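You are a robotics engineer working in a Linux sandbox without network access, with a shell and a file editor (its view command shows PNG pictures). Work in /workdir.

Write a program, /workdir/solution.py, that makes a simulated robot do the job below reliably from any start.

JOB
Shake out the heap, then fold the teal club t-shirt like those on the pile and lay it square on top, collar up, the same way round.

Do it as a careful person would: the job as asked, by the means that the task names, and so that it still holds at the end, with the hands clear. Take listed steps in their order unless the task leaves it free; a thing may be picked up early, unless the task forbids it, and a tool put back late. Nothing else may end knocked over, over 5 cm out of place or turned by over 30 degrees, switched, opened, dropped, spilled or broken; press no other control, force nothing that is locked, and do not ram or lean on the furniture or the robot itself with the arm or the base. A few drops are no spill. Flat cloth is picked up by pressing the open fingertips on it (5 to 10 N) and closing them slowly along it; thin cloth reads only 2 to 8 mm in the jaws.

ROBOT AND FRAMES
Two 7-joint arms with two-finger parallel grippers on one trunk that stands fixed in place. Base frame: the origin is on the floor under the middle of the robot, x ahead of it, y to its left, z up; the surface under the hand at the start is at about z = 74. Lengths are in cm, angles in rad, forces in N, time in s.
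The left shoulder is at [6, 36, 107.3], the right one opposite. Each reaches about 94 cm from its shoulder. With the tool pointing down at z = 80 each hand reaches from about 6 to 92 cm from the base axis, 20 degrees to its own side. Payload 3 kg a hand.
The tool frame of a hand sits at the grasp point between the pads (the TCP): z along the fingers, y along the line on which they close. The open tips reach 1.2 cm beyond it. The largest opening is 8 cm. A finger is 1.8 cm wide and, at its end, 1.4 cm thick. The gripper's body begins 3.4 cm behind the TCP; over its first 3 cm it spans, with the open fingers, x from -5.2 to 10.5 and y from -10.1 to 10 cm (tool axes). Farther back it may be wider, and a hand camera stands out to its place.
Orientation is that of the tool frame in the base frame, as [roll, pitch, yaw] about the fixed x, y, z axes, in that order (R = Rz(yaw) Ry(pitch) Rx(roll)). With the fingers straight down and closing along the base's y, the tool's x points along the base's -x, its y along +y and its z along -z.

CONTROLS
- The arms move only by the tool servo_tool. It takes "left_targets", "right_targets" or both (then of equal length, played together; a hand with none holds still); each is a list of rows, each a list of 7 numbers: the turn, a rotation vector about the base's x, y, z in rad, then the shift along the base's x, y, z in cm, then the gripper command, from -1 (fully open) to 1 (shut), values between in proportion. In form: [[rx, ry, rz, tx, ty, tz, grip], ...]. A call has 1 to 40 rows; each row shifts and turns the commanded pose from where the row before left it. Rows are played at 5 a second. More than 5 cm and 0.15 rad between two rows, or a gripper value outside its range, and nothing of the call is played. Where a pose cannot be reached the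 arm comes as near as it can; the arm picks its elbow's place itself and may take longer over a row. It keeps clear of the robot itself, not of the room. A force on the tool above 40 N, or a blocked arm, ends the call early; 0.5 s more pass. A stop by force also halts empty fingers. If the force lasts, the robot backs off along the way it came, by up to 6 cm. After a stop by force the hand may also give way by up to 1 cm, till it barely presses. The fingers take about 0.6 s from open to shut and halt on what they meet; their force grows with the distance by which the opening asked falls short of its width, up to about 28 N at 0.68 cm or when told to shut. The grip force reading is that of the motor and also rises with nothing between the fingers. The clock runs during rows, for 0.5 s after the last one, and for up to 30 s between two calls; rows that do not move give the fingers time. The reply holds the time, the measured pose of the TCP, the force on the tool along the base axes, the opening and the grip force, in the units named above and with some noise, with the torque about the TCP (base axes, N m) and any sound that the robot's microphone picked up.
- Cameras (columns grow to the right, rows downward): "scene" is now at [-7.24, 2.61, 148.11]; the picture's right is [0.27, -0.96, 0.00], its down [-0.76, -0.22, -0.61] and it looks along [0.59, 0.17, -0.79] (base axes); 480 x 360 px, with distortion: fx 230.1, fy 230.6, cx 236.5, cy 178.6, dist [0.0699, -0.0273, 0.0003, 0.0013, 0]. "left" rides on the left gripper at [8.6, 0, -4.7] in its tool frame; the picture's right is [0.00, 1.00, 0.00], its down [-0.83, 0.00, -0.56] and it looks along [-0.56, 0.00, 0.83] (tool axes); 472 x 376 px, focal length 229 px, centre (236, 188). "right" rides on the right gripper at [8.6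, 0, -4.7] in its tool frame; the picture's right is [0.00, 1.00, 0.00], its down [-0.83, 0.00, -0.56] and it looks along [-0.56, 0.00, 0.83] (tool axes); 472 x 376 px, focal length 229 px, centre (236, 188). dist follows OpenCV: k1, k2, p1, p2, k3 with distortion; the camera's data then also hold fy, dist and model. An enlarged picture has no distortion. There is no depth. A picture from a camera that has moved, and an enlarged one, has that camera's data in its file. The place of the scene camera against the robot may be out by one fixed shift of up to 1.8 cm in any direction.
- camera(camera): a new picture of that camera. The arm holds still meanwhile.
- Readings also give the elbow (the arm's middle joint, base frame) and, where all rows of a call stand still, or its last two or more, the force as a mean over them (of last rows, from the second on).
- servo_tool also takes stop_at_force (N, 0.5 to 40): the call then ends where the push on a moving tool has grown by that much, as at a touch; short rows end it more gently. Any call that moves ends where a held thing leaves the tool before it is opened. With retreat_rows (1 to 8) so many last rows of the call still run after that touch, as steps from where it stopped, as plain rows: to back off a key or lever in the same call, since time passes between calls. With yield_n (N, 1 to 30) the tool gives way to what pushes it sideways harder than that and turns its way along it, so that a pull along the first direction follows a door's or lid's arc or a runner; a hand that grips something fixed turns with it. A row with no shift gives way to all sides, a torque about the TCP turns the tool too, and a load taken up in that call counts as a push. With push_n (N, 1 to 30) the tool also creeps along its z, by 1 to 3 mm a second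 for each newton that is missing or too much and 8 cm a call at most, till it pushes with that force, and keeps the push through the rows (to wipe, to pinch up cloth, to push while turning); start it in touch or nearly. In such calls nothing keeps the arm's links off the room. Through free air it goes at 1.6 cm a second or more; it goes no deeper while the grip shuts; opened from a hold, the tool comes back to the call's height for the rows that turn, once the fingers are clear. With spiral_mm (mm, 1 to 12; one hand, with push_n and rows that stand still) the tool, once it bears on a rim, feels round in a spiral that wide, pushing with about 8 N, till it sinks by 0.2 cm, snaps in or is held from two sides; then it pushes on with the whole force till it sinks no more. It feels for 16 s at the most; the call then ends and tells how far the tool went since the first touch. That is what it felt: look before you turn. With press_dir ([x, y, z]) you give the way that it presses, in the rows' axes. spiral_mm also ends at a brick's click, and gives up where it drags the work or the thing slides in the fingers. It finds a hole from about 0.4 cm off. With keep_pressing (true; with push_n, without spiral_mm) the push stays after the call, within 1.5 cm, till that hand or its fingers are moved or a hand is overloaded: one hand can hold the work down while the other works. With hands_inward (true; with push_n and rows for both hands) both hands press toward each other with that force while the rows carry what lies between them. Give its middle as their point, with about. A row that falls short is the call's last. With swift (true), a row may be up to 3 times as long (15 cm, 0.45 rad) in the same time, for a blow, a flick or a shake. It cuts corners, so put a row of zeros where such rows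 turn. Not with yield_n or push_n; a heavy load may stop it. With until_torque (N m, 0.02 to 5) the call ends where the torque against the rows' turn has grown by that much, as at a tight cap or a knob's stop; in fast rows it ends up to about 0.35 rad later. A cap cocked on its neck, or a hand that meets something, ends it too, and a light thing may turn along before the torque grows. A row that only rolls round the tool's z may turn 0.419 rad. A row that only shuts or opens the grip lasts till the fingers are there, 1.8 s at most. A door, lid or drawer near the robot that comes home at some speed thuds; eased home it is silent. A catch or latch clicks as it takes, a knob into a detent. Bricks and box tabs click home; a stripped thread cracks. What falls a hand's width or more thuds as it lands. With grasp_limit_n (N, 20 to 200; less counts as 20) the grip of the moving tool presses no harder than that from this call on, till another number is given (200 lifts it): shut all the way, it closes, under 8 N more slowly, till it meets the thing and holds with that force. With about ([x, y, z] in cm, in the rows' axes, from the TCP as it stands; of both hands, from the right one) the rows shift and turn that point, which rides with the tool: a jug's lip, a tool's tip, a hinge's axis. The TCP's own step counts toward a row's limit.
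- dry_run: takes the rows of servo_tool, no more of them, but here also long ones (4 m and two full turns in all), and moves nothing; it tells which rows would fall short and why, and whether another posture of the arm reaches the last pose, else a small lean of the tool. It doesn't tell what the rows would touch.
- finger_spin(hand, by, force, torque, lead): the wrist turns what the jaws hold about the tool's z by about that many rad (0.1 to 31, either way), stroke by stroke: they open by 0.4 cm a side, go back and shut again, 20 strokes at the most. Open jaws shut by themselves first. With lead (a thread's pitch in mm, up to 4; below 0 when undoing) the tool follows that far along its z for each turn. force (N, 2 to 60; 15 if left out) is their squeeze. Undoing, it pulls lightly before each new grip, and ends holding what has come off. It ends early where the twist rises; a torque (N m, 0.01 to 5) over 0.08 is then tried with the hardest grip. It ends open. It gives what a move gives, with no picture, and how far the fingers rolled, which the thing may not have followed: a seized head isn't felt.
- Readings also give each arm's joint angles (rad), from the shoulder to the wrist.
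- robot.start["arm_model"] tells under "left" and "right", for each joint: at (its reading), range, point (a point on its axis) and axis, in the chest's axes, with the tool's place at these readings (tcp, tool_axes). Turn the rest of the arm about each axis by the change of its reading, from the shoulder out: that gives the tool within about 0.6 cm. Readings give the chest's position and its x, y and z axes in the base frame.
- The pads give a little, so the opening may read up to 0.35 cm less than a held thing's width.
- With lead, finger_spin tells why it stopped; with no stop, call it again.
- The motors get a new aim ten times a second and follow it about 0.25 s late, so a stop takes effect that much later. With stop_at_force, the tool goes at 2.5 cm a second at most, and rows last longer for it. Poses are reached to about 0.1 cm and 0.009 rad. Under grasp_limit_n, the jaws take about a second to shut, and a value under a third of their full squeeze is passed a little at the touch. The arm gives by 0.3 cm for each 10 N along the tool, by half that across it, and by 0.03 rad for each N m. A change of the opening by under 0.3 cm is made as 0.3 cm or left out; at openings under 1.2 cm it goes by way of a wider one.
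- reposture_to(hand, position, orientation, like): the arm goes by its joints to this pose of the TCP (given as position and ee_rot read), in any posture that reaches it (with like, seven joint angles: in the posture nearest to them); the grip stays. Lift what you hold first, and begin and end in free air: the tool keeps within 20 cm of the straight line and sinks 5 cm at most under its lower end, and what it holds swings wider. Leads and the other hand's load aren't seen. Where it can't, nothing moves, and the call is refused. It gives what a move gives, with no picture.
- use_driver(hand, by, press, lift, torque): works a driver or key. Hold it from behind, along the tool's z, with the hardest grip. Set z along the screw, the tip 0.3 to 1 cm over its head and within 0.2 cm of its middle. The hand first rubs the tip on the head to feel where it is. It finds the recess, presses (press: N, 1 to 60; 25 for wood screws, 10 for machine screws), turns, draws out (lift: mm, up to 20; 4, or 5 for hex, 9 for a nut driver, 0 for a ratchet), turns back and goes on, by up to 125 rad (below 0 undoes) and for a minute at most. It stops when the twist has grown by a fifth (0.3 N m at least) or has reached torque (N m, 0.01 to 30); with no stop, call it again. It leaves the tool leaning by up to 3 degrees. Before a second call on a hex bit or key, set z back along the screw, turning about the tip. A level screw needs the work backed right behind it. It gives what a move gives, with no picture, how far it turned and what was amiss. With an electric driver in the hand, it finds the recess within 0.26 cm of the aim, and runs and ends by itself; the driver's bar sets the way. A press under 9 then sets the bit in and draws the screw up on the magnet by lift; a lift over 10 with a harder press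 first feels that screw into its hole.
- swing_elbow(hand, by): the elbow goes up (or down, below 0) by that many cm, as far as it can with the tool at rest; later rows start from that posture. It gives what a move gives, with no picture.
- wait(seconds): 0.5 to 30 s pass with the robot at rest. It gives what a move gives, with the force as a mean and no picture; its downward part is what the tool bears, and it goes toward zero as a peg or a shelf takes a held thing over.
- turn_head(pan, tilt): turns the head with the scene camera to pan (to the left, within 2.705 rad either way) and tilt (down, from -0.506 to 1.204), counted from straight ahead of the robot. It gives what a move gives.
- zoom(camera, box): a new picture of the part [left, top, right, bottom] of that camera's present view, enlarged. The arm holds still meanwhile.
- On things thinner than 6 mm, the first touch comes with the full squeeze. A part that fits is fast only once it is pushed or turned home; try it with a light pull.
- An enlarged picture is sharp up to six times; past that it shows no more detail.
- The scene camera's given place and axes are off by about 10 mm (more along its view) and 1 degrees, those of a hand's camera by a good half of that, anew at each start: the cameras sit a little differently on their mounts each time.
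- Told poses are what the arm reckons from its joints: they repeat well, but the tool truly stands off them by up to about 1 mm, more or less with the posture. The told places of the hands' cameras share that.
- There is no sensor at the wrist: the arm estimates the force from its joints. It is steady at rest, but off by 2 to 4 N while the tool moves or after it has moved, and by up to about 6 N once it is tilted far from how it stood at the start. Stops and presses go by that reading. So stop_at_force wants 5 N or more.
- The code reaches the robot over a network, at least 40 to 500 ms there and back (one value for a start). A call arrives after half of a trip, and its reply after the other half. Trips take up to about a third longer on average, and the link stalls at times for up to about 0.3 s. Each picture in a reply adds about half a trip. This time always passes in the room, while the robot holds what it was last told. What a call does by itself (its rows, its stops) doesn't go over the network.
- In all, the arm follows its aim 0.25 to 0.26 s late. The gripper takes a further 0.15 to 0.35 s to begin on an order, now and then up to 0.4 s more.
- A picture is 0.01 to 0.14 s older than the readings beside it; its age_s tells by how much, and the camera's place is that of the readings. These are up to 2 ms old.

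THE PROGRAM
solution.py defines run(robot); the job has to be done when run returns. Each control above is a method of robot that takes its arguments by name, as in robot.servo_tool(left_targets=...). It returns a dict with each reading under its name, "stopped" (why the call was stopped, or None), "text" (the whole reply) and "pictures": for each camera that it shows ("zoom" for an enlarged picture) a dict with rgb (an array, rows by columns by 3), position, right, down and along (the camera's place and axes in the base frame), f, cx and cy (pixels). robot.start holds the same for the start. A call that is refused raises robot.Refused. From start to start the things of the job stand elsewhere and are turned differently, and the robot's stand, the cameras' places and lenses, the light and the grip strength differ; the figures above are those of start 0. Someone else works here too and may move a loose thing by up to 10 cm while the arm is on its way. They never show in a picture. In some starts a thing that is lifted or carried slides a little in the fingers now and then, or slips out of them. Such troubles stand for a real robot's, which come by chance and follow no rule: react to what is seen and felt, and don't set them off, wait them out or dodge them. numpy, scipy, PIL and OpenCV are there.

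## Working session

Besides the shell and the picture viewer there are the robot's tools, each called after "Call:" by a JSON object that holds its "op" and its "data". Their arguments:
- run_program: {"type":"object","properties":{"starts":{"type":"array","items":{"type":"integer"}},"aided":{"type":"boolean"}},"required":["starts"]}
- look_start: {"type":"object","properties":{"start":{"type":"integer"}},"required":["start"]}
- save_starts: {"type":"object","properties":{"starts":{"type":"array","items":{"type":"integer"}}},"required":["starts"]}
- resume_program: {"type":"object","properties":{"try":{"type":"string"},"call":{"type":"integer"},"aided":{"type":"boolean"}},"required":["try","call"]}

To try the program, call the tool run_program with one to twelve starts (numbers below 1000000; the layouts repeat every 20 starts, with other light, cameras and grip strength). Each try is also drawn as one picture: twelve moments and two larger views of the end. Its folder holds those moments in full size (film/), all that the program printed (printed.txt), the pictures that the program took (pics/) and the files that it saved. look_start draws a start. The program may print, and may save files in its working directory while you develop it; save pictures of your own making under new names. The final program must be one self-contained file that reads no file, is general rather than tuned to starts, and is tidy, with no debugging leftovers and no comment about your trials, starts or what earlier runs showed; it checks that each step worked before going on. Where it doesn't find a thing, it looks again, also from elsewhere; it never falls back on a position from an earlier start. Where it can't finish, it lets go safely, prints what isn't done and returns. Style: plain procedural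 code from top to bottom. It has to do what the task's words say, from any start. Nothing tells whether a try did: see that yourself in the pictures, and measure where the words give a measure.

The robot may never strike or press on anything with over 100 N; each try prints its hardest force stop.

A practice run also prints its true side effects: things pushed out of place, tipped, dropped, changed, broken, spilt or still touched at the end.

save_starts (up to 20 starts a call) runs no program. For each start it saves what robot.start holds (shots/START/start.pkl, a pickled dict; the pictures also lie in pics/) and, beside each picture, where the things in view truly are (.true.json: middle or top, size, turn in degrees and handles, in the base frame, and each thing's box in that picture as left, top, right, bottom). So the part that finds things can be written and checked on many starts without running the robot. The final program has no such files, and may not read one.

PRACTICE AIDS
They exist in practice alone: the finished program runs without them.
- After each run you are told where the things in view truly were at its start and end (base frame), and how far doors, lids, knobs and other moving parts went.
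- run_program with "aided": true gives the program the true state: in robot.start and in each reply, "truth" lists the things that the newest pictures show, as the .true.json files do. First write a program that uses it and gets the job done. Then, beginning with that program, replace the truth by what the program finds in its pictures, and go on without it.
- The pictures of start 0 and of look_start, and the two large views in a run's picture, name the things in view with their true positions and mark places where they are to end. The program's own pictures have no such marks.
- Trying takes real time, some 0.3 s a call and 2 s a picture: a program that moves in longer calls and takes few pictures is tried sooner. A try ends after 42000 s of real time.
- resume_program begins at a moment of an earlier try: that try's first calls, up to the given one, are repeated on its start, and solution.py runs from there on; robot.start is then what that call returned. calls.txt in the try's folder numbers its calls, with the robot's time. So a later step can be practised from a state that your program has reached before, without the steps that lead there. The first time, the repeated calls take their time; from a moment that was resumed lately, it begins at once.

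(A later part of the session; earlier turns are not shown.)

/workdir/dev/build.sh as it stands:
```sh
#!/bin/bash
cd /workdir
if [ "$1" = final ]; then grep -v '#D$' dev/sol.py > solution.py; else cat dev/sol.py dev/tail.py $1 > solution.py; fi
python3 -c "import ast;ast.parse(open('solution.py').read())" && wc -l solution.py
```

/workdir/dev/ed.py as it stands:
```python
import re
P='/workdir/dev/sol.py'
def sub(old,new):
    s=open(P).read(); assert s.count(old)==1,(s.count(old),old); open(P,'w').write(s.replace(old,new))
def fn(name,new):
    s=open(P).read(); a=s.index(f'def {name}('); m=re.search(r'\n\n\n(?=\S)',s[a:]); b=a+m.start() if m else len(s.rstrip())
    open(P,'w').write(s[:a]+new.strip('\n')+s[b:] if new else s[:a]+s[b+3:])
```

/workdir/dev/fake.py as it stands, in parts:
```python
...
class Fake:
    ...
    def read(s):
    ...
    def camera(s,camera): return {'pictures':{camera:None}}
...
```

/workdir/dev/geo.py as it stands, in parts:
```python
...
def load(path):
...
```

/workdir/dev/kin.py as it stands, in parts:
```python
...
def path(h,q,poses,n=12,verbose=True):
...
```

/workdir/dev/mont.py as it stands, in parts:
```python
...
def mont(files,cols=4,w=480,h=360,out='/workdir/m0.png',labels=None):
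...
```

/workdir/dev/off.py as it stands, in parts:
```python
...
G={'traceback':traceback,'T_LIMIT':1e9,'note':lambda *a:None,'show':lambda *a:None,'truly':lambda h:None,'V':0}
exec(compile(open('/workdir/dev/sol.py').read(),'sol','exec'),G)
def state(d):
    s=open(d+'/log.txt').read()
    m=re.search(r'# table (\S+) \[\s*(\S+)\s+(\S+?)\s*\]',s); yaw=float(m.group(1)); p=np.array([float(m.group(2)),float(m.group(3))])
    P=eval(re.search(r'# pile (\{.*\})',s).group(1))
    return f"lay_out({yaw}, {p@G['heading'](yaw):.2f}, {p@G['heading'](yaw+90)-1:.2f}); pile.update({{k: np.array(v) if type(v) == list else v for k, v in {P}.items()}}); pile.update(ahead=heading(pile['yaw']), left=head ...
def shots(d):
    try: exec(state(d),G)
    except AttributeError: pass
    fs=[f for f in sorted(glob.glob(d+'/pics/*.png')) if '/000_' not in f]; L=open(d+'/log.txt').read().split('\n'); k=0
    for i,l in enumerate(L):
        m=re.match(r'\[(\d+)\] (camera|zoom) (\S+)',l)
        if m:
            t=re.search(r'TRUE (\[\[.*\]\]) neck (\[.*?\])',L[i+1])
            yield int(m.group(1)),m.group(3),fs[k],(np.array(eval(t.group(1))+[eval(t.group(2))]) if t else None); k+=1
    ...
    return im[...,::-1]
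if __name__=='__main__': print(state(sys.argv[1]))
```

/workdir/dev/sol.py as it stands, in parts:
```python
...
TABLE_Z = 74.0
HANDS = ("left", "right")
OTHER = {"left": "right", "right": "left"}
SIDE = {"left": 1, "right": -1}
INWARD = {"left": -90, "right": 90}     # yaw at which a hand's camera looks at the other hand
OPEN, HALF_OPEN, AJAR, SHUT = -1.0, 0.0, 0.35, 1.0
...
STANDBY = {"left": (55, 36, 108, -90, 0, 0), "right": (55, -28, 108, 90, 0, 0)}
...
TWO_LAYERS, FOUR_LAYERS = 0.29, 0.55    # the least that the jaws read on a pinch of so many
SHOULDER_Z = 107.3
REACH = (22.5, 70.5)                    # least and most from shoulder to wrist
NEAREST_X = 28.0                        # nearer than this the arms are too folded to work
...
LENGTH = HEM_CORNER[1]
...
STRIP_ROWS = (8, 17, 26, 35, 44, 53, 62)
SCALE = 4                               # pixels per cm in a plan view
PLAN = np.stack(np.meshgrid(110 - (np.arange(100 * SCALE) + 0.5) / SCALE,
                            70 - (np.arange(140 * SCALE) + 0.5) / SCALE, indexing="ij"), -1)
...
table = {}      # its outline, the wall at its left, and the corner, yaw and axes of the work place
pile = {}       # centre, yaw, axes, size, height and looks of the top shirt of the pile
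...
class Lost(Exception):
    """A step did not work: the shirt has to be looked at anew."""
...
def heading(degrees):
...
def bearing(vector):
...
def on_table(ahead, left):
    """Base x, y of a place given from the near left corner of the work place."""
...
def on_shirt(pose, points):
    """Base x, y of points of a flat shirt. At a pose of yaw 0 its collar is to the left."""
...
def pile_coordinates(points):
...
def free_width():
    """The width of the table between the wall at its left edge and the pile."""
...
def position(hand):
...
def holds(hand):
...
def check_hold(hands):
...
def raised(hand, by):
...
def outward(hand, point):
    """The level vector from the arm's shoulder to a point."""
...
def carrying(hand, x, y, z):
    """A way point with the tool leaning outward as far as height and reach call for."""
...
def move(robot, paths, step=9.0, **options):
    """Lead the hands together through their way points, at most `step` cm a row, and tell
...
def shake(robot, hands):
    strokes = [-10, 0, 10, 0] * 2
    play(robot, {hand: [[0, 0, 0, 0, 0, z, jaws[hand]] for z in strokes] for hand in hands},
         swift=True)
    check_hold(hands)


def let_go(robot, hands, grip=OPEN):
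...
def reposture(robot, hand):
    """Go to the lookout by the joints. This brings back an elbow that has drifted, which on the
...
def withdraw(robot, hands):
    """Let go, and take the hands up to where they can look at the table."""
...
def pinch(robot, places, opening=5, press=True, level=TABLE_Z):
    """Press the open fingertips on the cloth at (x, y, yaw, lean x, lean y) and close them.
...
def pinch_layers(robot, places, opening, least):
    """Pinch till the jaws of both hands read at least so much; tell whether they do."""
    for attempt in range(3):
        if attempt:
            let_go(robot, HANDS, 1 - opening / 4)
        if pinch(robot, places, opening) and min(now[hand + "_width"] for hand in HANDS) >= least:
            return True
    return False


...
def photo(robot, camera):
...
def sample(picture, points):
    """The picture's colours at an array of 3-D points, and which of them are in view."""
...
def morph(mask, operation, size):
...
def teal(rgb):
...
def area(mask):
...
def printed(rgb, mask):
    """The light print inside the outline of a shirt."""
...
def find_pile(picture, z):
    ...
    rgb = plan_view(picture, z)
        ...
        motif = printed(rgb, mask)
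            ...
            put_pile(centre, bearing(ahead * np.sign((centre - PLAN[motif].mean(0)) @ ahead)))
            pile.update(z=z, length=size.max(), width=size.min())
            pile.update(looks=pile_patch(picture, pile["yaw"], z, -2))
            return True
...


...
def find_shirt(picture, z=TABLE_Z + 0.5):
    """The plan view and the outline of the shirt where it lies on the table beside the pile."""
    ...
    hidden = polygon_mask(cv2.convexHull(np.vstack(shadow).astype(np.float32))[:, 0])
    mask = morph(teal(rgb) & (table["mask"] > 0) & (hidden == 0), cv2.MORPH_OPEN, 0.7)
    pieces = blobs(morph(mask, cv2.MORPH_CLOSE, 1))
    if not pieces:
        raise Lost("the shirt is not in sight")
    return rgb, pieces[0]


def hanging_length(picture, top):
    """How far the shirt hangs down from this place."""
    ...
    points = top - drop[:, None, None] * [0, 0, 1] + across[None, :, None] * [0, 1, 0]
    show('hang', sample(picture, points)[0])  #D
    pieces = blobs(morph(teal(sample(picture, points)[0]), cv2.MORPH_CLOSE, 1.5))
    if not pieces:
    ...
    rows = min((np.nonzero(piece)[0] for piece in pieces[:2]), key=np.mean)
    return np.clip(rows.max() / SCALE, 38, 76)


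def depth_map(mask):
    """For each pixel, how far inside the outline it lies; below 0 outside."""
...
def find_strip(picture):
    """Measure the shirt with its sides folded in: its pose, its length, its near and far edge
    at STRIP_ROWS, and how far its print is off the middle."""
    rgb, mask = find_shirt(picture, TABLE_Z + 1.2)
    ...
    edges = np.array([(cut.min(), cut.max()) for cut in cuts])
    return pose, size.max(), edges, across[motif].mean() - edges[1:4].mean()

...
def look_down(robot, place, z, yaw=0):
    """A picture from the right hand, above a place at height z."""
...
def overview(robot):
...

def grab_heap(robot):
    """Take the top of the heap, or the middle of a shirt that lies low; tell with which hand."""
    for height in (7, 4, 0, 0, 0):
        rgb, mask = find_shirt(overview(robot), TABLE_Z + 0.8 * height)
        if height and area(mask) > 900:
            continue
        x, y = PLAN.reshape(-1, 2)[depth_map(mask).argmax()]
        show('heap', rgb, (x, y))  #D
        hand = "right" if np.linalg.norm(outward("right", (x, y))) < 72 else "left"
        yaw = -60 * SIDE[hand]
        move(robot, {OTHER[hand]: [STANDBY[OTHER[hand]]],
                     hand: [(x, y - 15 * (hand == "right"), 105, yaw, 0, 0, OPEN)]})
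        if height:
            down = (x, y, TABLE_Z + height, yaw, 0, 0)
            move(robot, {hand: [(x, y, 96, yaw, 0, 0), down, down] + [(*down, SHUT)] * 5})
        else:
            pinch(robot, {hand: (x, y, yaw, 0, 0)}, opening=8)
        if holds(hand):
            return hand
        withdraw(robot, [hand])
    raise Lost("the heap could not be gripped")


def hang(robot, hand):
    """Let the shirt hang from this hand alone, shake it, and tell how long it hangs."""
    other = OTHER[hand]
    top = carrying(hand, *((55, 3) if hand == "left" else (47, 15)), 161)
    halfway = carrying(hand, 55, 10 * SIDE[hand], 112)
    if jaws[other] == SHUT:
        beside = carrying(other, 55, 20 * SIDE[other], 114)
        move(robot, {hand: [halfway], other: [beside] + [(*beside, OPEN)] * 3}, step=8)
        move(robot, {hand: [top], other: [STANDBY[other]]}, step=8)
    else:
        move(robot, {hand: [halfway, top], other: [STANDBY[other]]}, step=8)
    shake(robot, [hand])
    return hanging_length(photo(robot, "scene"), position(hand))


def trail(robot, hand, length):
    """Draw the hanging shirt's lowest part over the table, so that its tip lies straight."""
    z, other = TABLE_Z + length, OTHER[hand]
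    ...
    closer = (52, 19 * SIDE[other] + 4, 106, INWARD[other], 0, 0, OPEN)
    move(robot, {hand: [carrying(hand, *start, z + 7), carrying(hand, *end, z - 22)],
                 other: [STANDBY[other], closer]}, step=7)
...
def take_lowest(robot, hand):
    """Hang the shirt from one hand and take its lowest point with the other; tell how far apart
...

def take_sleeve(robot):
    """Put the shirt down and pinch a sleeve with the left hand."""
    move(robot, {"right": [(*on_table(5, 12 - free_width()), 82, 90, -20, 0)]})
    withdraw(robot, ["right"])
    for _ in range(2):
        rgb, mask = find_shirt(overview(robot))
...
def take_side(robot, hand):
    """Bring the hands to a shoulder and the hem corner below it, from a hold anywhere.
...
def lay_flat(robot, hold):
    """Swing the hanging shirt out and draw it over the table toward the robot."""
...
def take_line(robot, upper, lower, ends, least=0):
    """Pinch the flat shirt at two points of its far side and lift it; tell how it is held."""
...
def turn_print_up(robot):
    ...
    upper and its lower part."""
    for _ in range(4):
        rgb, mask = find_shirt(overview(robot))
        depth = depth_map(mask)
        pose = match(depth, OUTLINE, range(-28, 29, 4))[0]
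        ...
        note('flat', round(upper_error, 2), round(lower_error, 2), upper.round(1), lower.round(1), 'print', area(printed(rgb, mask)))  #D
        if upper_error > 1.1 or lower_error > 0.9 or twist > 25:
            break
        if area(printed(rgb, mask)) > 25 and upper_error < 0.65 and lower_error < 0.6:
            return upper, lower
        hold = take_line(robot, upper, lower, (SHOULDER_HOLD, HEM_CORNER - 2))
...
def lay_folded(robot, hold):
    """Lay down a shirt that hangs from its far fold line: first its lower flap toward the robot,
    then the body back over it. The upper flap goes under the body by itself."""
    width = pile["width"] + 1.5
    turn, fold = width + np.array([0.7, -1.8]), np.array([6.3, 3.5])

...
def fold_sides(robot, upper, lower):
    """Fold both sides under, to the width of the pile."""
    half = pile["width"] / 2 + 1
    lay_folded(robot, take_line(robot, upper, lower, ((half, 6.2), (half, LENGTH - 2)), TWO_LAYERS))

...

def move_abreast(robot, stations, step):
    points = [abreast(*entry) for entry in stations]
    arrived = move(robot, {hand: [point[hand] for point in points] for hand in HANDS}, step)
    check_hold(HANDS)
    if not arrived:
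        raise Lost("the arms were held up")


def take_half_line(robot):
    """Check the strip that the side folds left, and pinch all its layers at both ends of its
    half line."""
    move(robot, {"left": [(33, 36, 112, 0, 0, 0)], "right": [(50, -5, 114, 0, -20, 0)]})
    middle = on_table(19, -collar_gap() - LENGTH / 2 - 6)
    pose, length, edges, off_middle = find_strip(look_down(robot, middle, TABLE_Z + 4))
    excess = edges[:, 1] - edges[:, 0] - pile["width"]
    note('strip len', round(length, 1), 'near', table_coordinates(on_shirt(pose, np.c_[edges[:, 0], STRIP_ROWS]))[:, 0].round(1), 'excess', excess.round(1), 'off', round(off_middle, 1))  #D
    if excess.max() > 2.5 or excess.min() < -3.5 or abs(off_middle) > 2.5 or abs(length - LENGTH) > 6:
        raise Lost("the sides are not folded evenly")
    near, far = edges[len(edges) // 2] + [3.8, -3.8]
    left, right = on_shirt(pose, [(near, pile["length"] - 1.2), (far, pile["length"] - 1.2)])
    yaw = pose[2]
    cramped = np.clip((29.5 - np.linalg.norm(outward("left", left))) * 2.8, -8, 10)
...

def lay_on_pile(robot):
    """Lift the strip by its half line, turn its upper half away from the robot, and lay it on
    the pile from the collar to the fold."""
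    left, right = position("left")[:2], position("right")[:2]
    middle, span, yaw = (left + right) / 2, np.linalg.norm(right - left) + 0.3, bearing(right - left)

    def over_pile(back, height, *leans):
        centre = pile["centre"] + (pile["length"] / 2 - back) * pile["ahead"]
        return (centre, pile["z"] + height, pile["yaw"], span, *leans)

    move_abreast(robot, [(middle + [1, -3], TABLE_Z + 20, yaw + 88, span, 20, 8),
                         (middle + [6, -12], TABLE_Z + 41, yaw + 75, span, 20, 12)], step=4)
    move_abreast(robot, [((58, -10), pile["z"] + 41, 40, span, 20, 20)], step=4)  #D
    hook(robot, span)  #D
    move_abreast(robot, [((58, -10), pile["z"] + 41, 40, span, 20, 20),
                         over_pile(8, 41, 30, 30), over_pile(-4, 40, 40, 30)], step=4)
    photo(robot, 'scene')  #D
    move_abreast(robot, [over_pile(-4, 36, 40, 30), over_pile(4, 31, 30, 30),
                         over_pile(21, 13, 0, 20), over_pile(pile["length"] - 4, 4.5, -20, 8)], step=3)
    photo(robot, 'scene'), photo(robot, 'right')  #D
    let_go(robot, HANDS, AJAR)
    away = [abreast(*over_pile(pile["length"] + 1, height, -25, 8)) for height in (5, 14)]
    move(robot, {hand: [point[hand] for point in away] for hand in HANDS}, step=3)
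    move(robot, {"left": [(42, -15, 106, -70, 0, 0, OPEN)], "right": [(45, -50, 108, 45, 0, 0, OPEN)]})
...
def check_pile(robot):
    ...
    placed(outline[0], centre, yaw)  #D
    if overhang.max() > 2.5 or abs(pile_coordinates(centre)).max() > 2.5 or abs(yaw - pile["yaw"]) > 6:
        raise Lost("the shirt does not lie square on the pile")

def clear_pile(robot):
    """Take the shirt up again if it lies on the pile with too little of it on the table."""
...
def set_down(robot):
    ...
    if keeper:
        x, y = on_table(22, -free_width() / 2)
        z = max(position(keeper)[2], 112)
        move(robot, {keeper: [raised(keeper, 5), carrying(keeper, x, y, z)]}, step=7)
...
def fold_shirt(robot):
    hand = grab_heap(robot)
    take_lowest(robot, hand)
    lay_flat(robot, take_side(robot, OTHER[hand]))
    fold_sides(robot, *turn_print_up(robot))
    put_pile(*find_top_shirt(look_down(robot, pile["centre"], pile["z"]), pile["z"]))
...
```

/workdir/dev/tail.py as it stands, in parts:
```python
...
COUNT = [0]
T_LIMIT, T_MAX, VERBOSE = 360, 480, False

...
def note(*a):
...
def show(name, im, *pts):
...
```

View /workdir/m0.png

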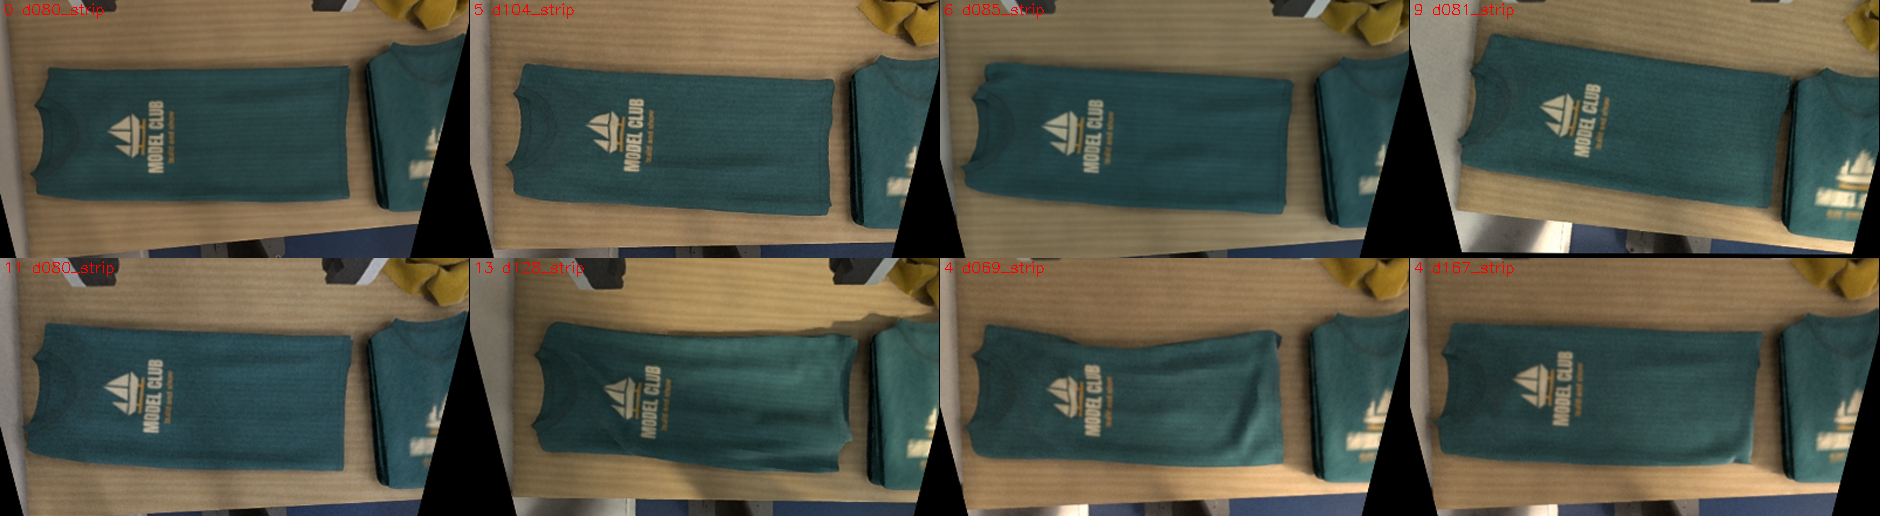

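```bash
cd /workdir; cat > /tmp/e.py <<'EOF'
import sys; sys.path.insert(0,'dev')
from ed import *
sub("strokes = [-10, 0, 10, 0] * 2","strokes = [-14, 0, 14, 0] * 2")
sub('''            pile.update(z=z, length=size.max(), width=size.min())
''','''            pile.update(z=z, length=size.max(), width=size.min(),
                        below_print=size.max() / 2 + pile_coordinates(PLAN[motif].mean(0))[0])
''')
sub('''    mask = morph(teal(rgb) & (table["mask"] > 0) & (hidden == 0), cv2.MORPH_OPEN, 0.7)
''','''    beside = (table["mask"] > 0) & (hidden == 0) & (pile_coordinates(PLAN)[..., 1] > 0)
    mask = morph(teal(rgb) & beside, cv2.MORPH_OPEN, 0.7)
''')
sub('''    at STRIP_ROWS, and how far its print is off the middle."""''','''    at STRIP_ROWS, and the place of its print."""''')
sub('''    return pose, size.max(), edges, across[motif].mean() - edges[1:4].mean()''','''    return pose, size.max(), edges, (across[motif].mean(), down[motif].mean())''')
sub('''    pose, length, edges, off_middle = find_strip(look_down(robot, middle, TABLE_Z + 4))
    excess = edges[:, 1] - edges[:, 0] - pile["width"]
''','''    pose, length, edges, motif = find_strip(look_down(robot, middle, TABLE_Z + 4))
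    excess, off_middle = edges[:, 1] - edges[:, 0] - pile["width"], motif[0] - edges[1:4].mean()
''')
sub("excess.max() > 2.5 or excess.min() < -3.5","excess.max() > 2 or excess.min() < -4")
sub('''    near, far = edges[len(edges) // 2] + [3.8, -3.8]
    left, right = on_shirt(pose, [(near, pile["length"] - 1.2), (far, pile["length"] - 1.2)])
''','''    across, down = edges[len(edges) // 2].mean(), motif[1] + pile["below_print"]
    left, right = on_shirt(pose, [(across - ABREAST / 2, down), (across + ABREAST / 2, down)])
''')
sub('''SHOULDER_Z = 107.3
''','''ABREAST = 19.0                          # as near as the hands can work side by side
SHOULDER_Z = 107.3
''')
sub('''    width = pile["width"] + 1.5
''','''    width = pile["width"] - 0.5
''')
sub('''    half = pile["width"] / 2 + 1
    lay_folded(robot, take_line(robot, upper, lower, ((half, 6.2), (half, LENGTH - 2)), TWO_LAYERS))''',
'''    ends = (pile["width"] / 2 + 0.2, 6.2), (pile["width"] / 2 - 1, LENGTH - 2)
    lay_folded(robot, take_line(robot, upper, lower, ends, TWO_LAYERS))''')
sub('''    for _ in range(4):
        rgb, mask = find_shirt(overview(robot))
        depth = depth_map(mask)''','''    for tolerance in (1, 1, 1.3, 1.3, 1.6, 1.6):
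        rgb, mask = find_shirt(overview(robot))
        depth = depth_map(mask)''')
sub("twist > 25:","twist > 35:")
sub('''        if area(printed(rgb, mask)) > 25 and upper_error < 0.65 and lower_error < 0.6:
''','''        smooth = max(upper_error / 0.5, lower_error / 0.3, twist / 8) < tolerance
        if smooth and area(printed(rgb, mask)) > 25:
''')
fn('abreast','''
def abreast(centre, z, yaw, lean, splay):
    """Way points for two hands side by side that face along a yaw. Their fingers lean ahead,
    and by the splay toward each other."""
    sides = {hand: SIDE[hand] * heading(yaw + 90) for hand in HANDS}
    return {hand: (*(centre + (ABREAST / 2 + 0.3) * side), z, yaw + INWARD[hand],
                   *(lean * heading(yaw) - splay * side)) for hand, side in sides.items()}
''')
fn('move_abreast','''
def move_abreast(robot, stations, step):
    points = [abreast(*entry) for entry in stations]
    return move(robot, {hand: [point[hand] for point in points] for hand in HANDS}, step)


def over_pile(back, height, lean, splay):
    """A station over the pile, counted from the middle of its collar edge."""
    centre = pile["centre"] + (pile["length"] / 2 - back) * pile["ahead"]
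    return centre, pile["z"] + height, pile["yaw"], lean, splay
''')
fn('lay_on_pile','''
def lay_on_pile(robot):
    """Lift the strip by its half line, turn its upper half away from the robot, and lay it on
    the pile from the collar to the fold. The splay keeps the hanging side folds from opening."""
    left, right = position("left")[:2], position("right")[:2]
    middle, yaw = (left + right) / 2, bearing(right - left)
    lifting = [(middle + [1, -3], TABLE_Z + 20, yaw + 88, 20, 10),
               (middle + [6, -14], TABLE_Z + 36, yaw + 70, 25, 24),
               ((58, -10), pile["z"] + 41, 40, 20, 30), over_pile(8, 41, 30, 30), over_pile(-4, 40, 40, 30)]
    laying = [over_pile(-4, 40, 40, 30)] * 4 + [
        over_pile(-4, 36, 40, 30), over_pile(4, 31, 30, 30), over_pile(21, 13, 0, 20),
        over_pile(pile["length"] - 4, 4.5, -20, 8)]
    for stations, step in ((lifting, 4), (laying, 3)):
        arrived = move_abreast(robot, stations, step)
        photo(robot, 'scene')  #D
        check_hold(HANDS)
        if not arrived:
            raise Lost("the arms were held up")
    let_go(robot, HANDS, AJAR)
    move_abreast(robot, [over_pile(pile["length"], height, -25, 8) for height in (5, 14)], step=3)
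    move(robot, {"left": [(42, -15, 106, -70, 0, 0, OPEN)], "right": [(45, -50, 108, 45, 0, 0, OPEN)]})
    reposture(robot, "left")
''')
sub('''    if overhang.max() > 2.5 or abs(pile_coordinates(centre)).max() > 2.5 or abs(yaw - pile["yaw"]) > 6:''',
'''    if overhang.max() > 1.8 or abs(pile_coordinates(centre)).max() > 2.2 or abs(yaw - pile["yaw"]) > 5.5:''')
fn('clear_pile','')
fn('grab_heap','''
def grab_heap(robot):
    """Take the top of the heap, or the middle of a shirt that lies low; tell with which hand."""
    for height in (7, 4, 0, 0, 0):
        rgb, mask = find_shirt(overview(robot), TABLE_Z + 0.8 * height)
        x, y = PLAN.reshape(-1, 2)[depth_map(mask).argmax()]
        show('heap', rgb, (x, y))  #D
        hand = "right" if np.linalg.norm(outward("right", (x, y))) < 72 else "left"
        yaw = -60 * SIDE[hand]
        move(robot, {OTHER[hand]: [STANDBY[OTHER[hand]]],
                     hand: [(x, y - 15 * (hand == "right"), 105, yaw, 0, 0, OPEN)]})
        if height:
            down = (x, y, TABLE_Z + height, yaw, 0, 0)
            move(robot, {hand: [(x, y, 96, yaw, 0, 0), down, down] + [(*down, SHUT)] * 5})
        else:
            pinch(robot, {hand: (x, y, yaw, 0, 0)}, opening=8)
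        if holds(hand):
            return hand
        withdraw(robot, [hand])
    raise Lost("the heap could not be gripped")


def grab_from_pile(robot):
    """Take the shirt off the pile with the right hand."""
    x, y = pile["centre"] + [6, 4]
    move(robot, {"left": [STANDBY["left"]]})
    if not pinch(robot, {"right": (x, y, 60, 0, 0)}, level=pile["z"] + 1):
        raise Lost("the shirt was found neither on the table nor on the pile")
    move(robot, {"right": [raised("right", 6), carrying("right", x, y + 6, pile["z"] + 35)]}, step=5)


def pick_up(robot):
    """Take the shirt from wherever it lies by one of its ends; tell which hand holds that."""
    try:
        spread = area(find_shirt(overview(robot))[1])
    except Lost:
        spread = 0
    note('spread', spread)  #D
    if spread > 1300:
        take_sleeve(robot)
        return "left"
    if spread > 100:
        hand = grab_heap(robot)
    else:
        hand = "right"
        grab_from_pile(robot)
    take_lowest(robot, hand)
    return OTHER[hand]
''')
sub('''    """Put the shirt down and pinch a sleeve with the left hand."""
    move(robot, {"right": [(*on_table(5, 12 - free_width()), 82, 90, -20, 0)]})
    withdraw(robot, ["right"])
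''','''    """Pinch a sleeve of the lying shirt with the left hand."""
''')
sub('''        else:
            take_sleeve(robot)
''','''        else:
            move(robot, {"right": [(*on_table(5, 8 - free_width()), 84, 90, -20, -15)]})
            withdraw(robot, ["right"])
            take_sleeve(robot)
''')
sub('''    hand = grab_heap(robot)
    take_lowest(robot, hand)
    lay_flat(robot, take_side(robot, OTHER[hand]))
''','''    lay_flat(robot, take_side(robot, pick_up(robot)))
''')
sub('''            if attempt:
                clear_pile(robot)
''','')
sub('''        x, y = on_table(22, -free_width() / 2)
''','''        x, y = on_table(22, -44 if keeper == "right" else -36)
''')
EOF
python3 /tmp/e.py; sed -n '/^def set_down/,$p' dev/sol.py
```

```text
def set_down(robot):
    """After a mishap, put down what is held in the middle of the work place and clear the hands."""
    keeper = next((hand for hand in reversed(HANDS) if holds(hand)), None)
    for hand in HANDS:
        if hand != keeper:
            let_go(robot, [hand])
            x, y, z, yaw = whereabouts(hand)[:4]
            move(robot, {hand: [raised(hand, 8 * (z < 100)), (max(x, 45), min(y, 35), max(z, 105), yaw, 0, 0)]})
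            if hand == "left":
                reposture(robot, hand)
            move(robot, {hand: [STANDBY[hand]]})
    if keeper:
        x, y = on_table(22, -44 if keeper == "right" else -36)
        z = max(position(keeper)[2], 112)
        move(robot, {keeper: [raised(keeper, 5), carrying(keeper, x, y, z)]}, step=7)
        move(robot, {keeper: [carrying(keeper, x, y, TABLE_Z + 12)]}, step=7)
        withdraw(robot, [keeper])


def fold_shirt(robot):
    lay_flat(robot, take_side(robot, pick_up(robot)))
    fold_sides(robot, *turn_print_up(robot))
    put_pile(*find_top_shirt(look_down(robot, pile["centre"], pile["z"]), pile["z"]))
    take_half_line(robot)
    lay_on_pile(robot)
    check_pile(robot)


def run(robot):
    now.update(robot.start)
    jaws.update(left=OPEN, right=OPEN)
    try:
        survey(robot)
    except Lost as trouble:
        print(f"The shirt is not folded: {trouble}.")
        return
    for attempt in range(8):
        try:
            fold_shirt(robot)
            note('DONE')  #D
            print("The shirt lies folded on the pile.")
            return
        except Lost as trouble:
            note('LOST', trouble, 't', now['t'])  #D
            print(f"Attempt {attempt + 1} failed: {trouble}.")
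            set_down(robot)
    print("The shirt does not lie neatly folded on the pile.")
```

```bash
cd /workdir; python3 - <<'EOF'
s=open('dev/off.py').read()
a=s.index('def state'); b=s.index('    fs=[f for')
s=s[:a]+'''def shots(d):
    import pickle
    t,p,c=pickle.load(open(d+'/state.pkl','rb')); G['table'].update(t); G['pile'].update(p); G['camera_shift'][:]=c
'''+s[b:]
s=s.replace("if __name__=='__main__': print(state(sys.argv[1]))\n","")
open('dev/off.py','w').write(s)
EOF
grep -n "^def " dev/geo.py; cat > /tmp/t.py <<'EOF'
import sys; sys.path.insert(0,'dev')
from off import *
ims=[];lab=[]
for d in sorted(glob.glob('runs/021_*')):
    out=[]
    for n,who,f,t in shots(d):
        if 'grab_heap' in who: out.append('heap %.0f'%G['area'](G['find_shirt'](geo.load(f))[1]))
        if 'hang/' in who and t is not None:
            L=open(d+'/log.txt').read(); m=re.search(r'\[%d\] camera.*?# hang (\w+) ([\d.]+)'%n,L,re.S)
            true=161-t[:,2].min(); out.append('%s %.0f/%.0f'%(m.group(1)[0],float(m.group(2)),true))
            if true-float(m.group(2))>6: ims.append(cv2.imread(f)); lab.append(d[-7:]+' %d '%n+out[-1])
    print(d,out)
mont(ims,4,480,360,labels=lab)
EOF
python3 /tmp/t.py
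```

```text
2:def project(cam,P):
12:def ortho(cam,z=74,x0=10,x1=110,y0=-80,y1=80,s=6):
17:def grid(im,x0=10,x1=110,y0=-80,y1=80,s=6):
26:def load(path):
runs/021_start0 ['heap 434', 'r 45/42', 'l 76/74', 'heap 540', 'l 50/32', 'r 53/48']
runs/021_start1 ['heap 386', 'r 40/38', 'l 66/74', 'heap 2002', 'heap 2001', 'heap 2003', 'l 55/51', 'r 70/63', 'heap 531', 'r 76/66', 'heap 417', 'r 50/45', 'heap 406', 'r 39/42', 'l 76/77']
runs/021_start10 ['heap 373', 'r 40/38', 'l 66/72', 'heap 2424', 'heap 2423', 'heap 2424', 'r 50/52', 'l 76/74', 'l 74/77']
runs/021_start11 ['heap 436', 'r 38/37', 'l 76/74', 'heap 442', 'r 40/43', 'l 76/75']
runs/021_start13 ['heap 381', 'r 38/37', 'l 63/62', 'l 75/76', 'l 70/77']
runs/021_start2 ['heap 423', 'r 38/36', 'l 76/73', 'heap 500', 'l 41/32', 'r 57/61']
runs/021_start3 ['heap 352', 'r 43/38', 'l 60/60', 'l 63/57', 'l 64/67', 'l 66/77', 'l 58/68', 'l 76/78']
runs/021_start4 ['heap 362', 'r 38/38', 'l 70/73', 'heap 326', 'r 44/39', 'l 76/76']
runs/021_start5 ['heap 438', 'r 38/39', 'l 76/77', 'l 76/76']
runs/021_start6 ['heap 428', 'r 38/36', 'l 71/69', 'heap 506', 'r 56/44', 'l 68/62']
runs/021_start7 ['heap 439', 'r 38/37', 'l 76/77', 'heap 368', 'r 45/46', 'l 66/60']
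runs/021_start9 ['heap 457', 'r 38/36', 'l 68/72', 'heap 501', 'r 50/36', 'heap 530', 'r 46/32']
```

View /workdir/m0.png

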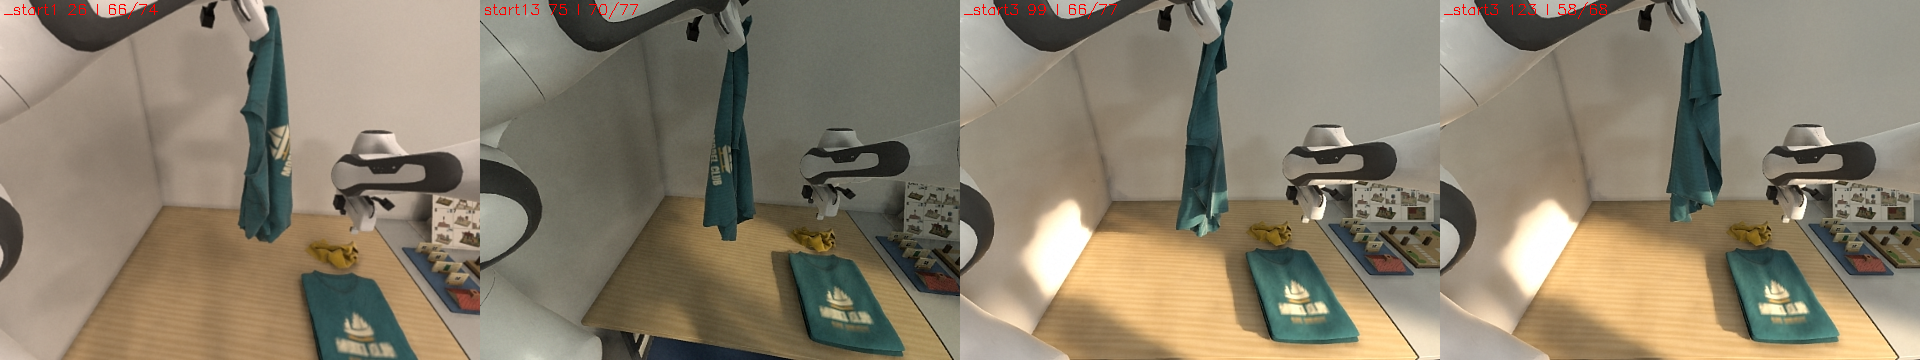

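```bash
cd /workdir; cat > /tmp/e.py <<'EOF'
import sys; sys.path.insert(0,'dev')
from ed import *
sub('''    return hanging_length(photo(robot, "scene"), position(hand))''',
'''    swinging = [hanging_length(photo(robot, "scene"), position(hand)) for _ in range(4)]
    note('   swing', swinging)  #D
    return np.clip(np.mean(swinging), 38, 77)''')
sub('''    return np.clip(rows.max() / SCALE, 38, 76)''','''    return rows.max() / SCALE''')
sub('''    show('hang', sample(picture, points)[0])  #D
''','')
sub("carrying(hand, *start, z + 7)","carrying(hand, *start, min(z + 10, 157))")
sub('''    raise Lost("the shirt is not in sight")''','''    raise Lost("the shirt is not in sight")''')
EOF
python3 /tmp/e.py; sed -i 's/T_LIMIT, T_MAX, VERBOSE = 360, 480/T_LIMIT, T_MAX, VERBOSE = 460, 600/' dev/tail.py; dev/build.sh; cp dev/sol.py dev/sol_023.py; python3 -m pyflakes solution.py 2>&1 | head; cat > /tmp/t.py <<'EOF'
import ast,builtins,sys
src=open('/workdir/solution.py').read(); t=ast.parse(src)
glob_=set(dir(builtins))
for n in t.body:
    for m in ([n] if not isinstance(n,(ast.FunctionDef,ast.ClassDef)) else []):
        for k in ast.walk(m):
            if isinstance(k,ast.Name) and isinstance(k.ctx,ast.Store): glob_.add(k.id)
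            if isinstance(k,ast.alias): glob_.add((k.asname or k.name).split('.')[0])
    if isinstance(n,(ast.FunctionDef,ast.ClassDef)): glob_.add(n.name)
used=set()
for n in t.body:
    loc={k.id for k in ast.walk(n) if isinstance(k,ast.Name) and isinstance(k.ctx,ast.Store)}|{k.arg for k in ast.walk(n) if isinstance(k,ast.arg)}|{k.name for k in ast.walk(n) if isinstance(k,(ast.FunctionDef,ast.ExceptHandler))}
    ld={k.id for k in ast.walk(n) if isinstance(k,ast.Name) and isinstance(k.ctx,ast.Load)}; used|=ld
    if ld-loc-glob_: print('undefined',getattr(n,'name',''),ld-loc-glob_)
    if isinstance(n,ast.FunctionDef) and loc-ld-{n.name,'_',None}: print('unused local',n.name,loc-ld-{n.name,'_',None})
print('unused globals',glob_-set(dir(builtins))-used)
EOF
cp /tmp/t.py dev/lint.py; python3 dev/lint.py
```

```text
1102 solution.py
python3.13: No module named pyflakes
unused local hook {'a'}
unused globals {'HEM', 'rel', 'hook'}
```

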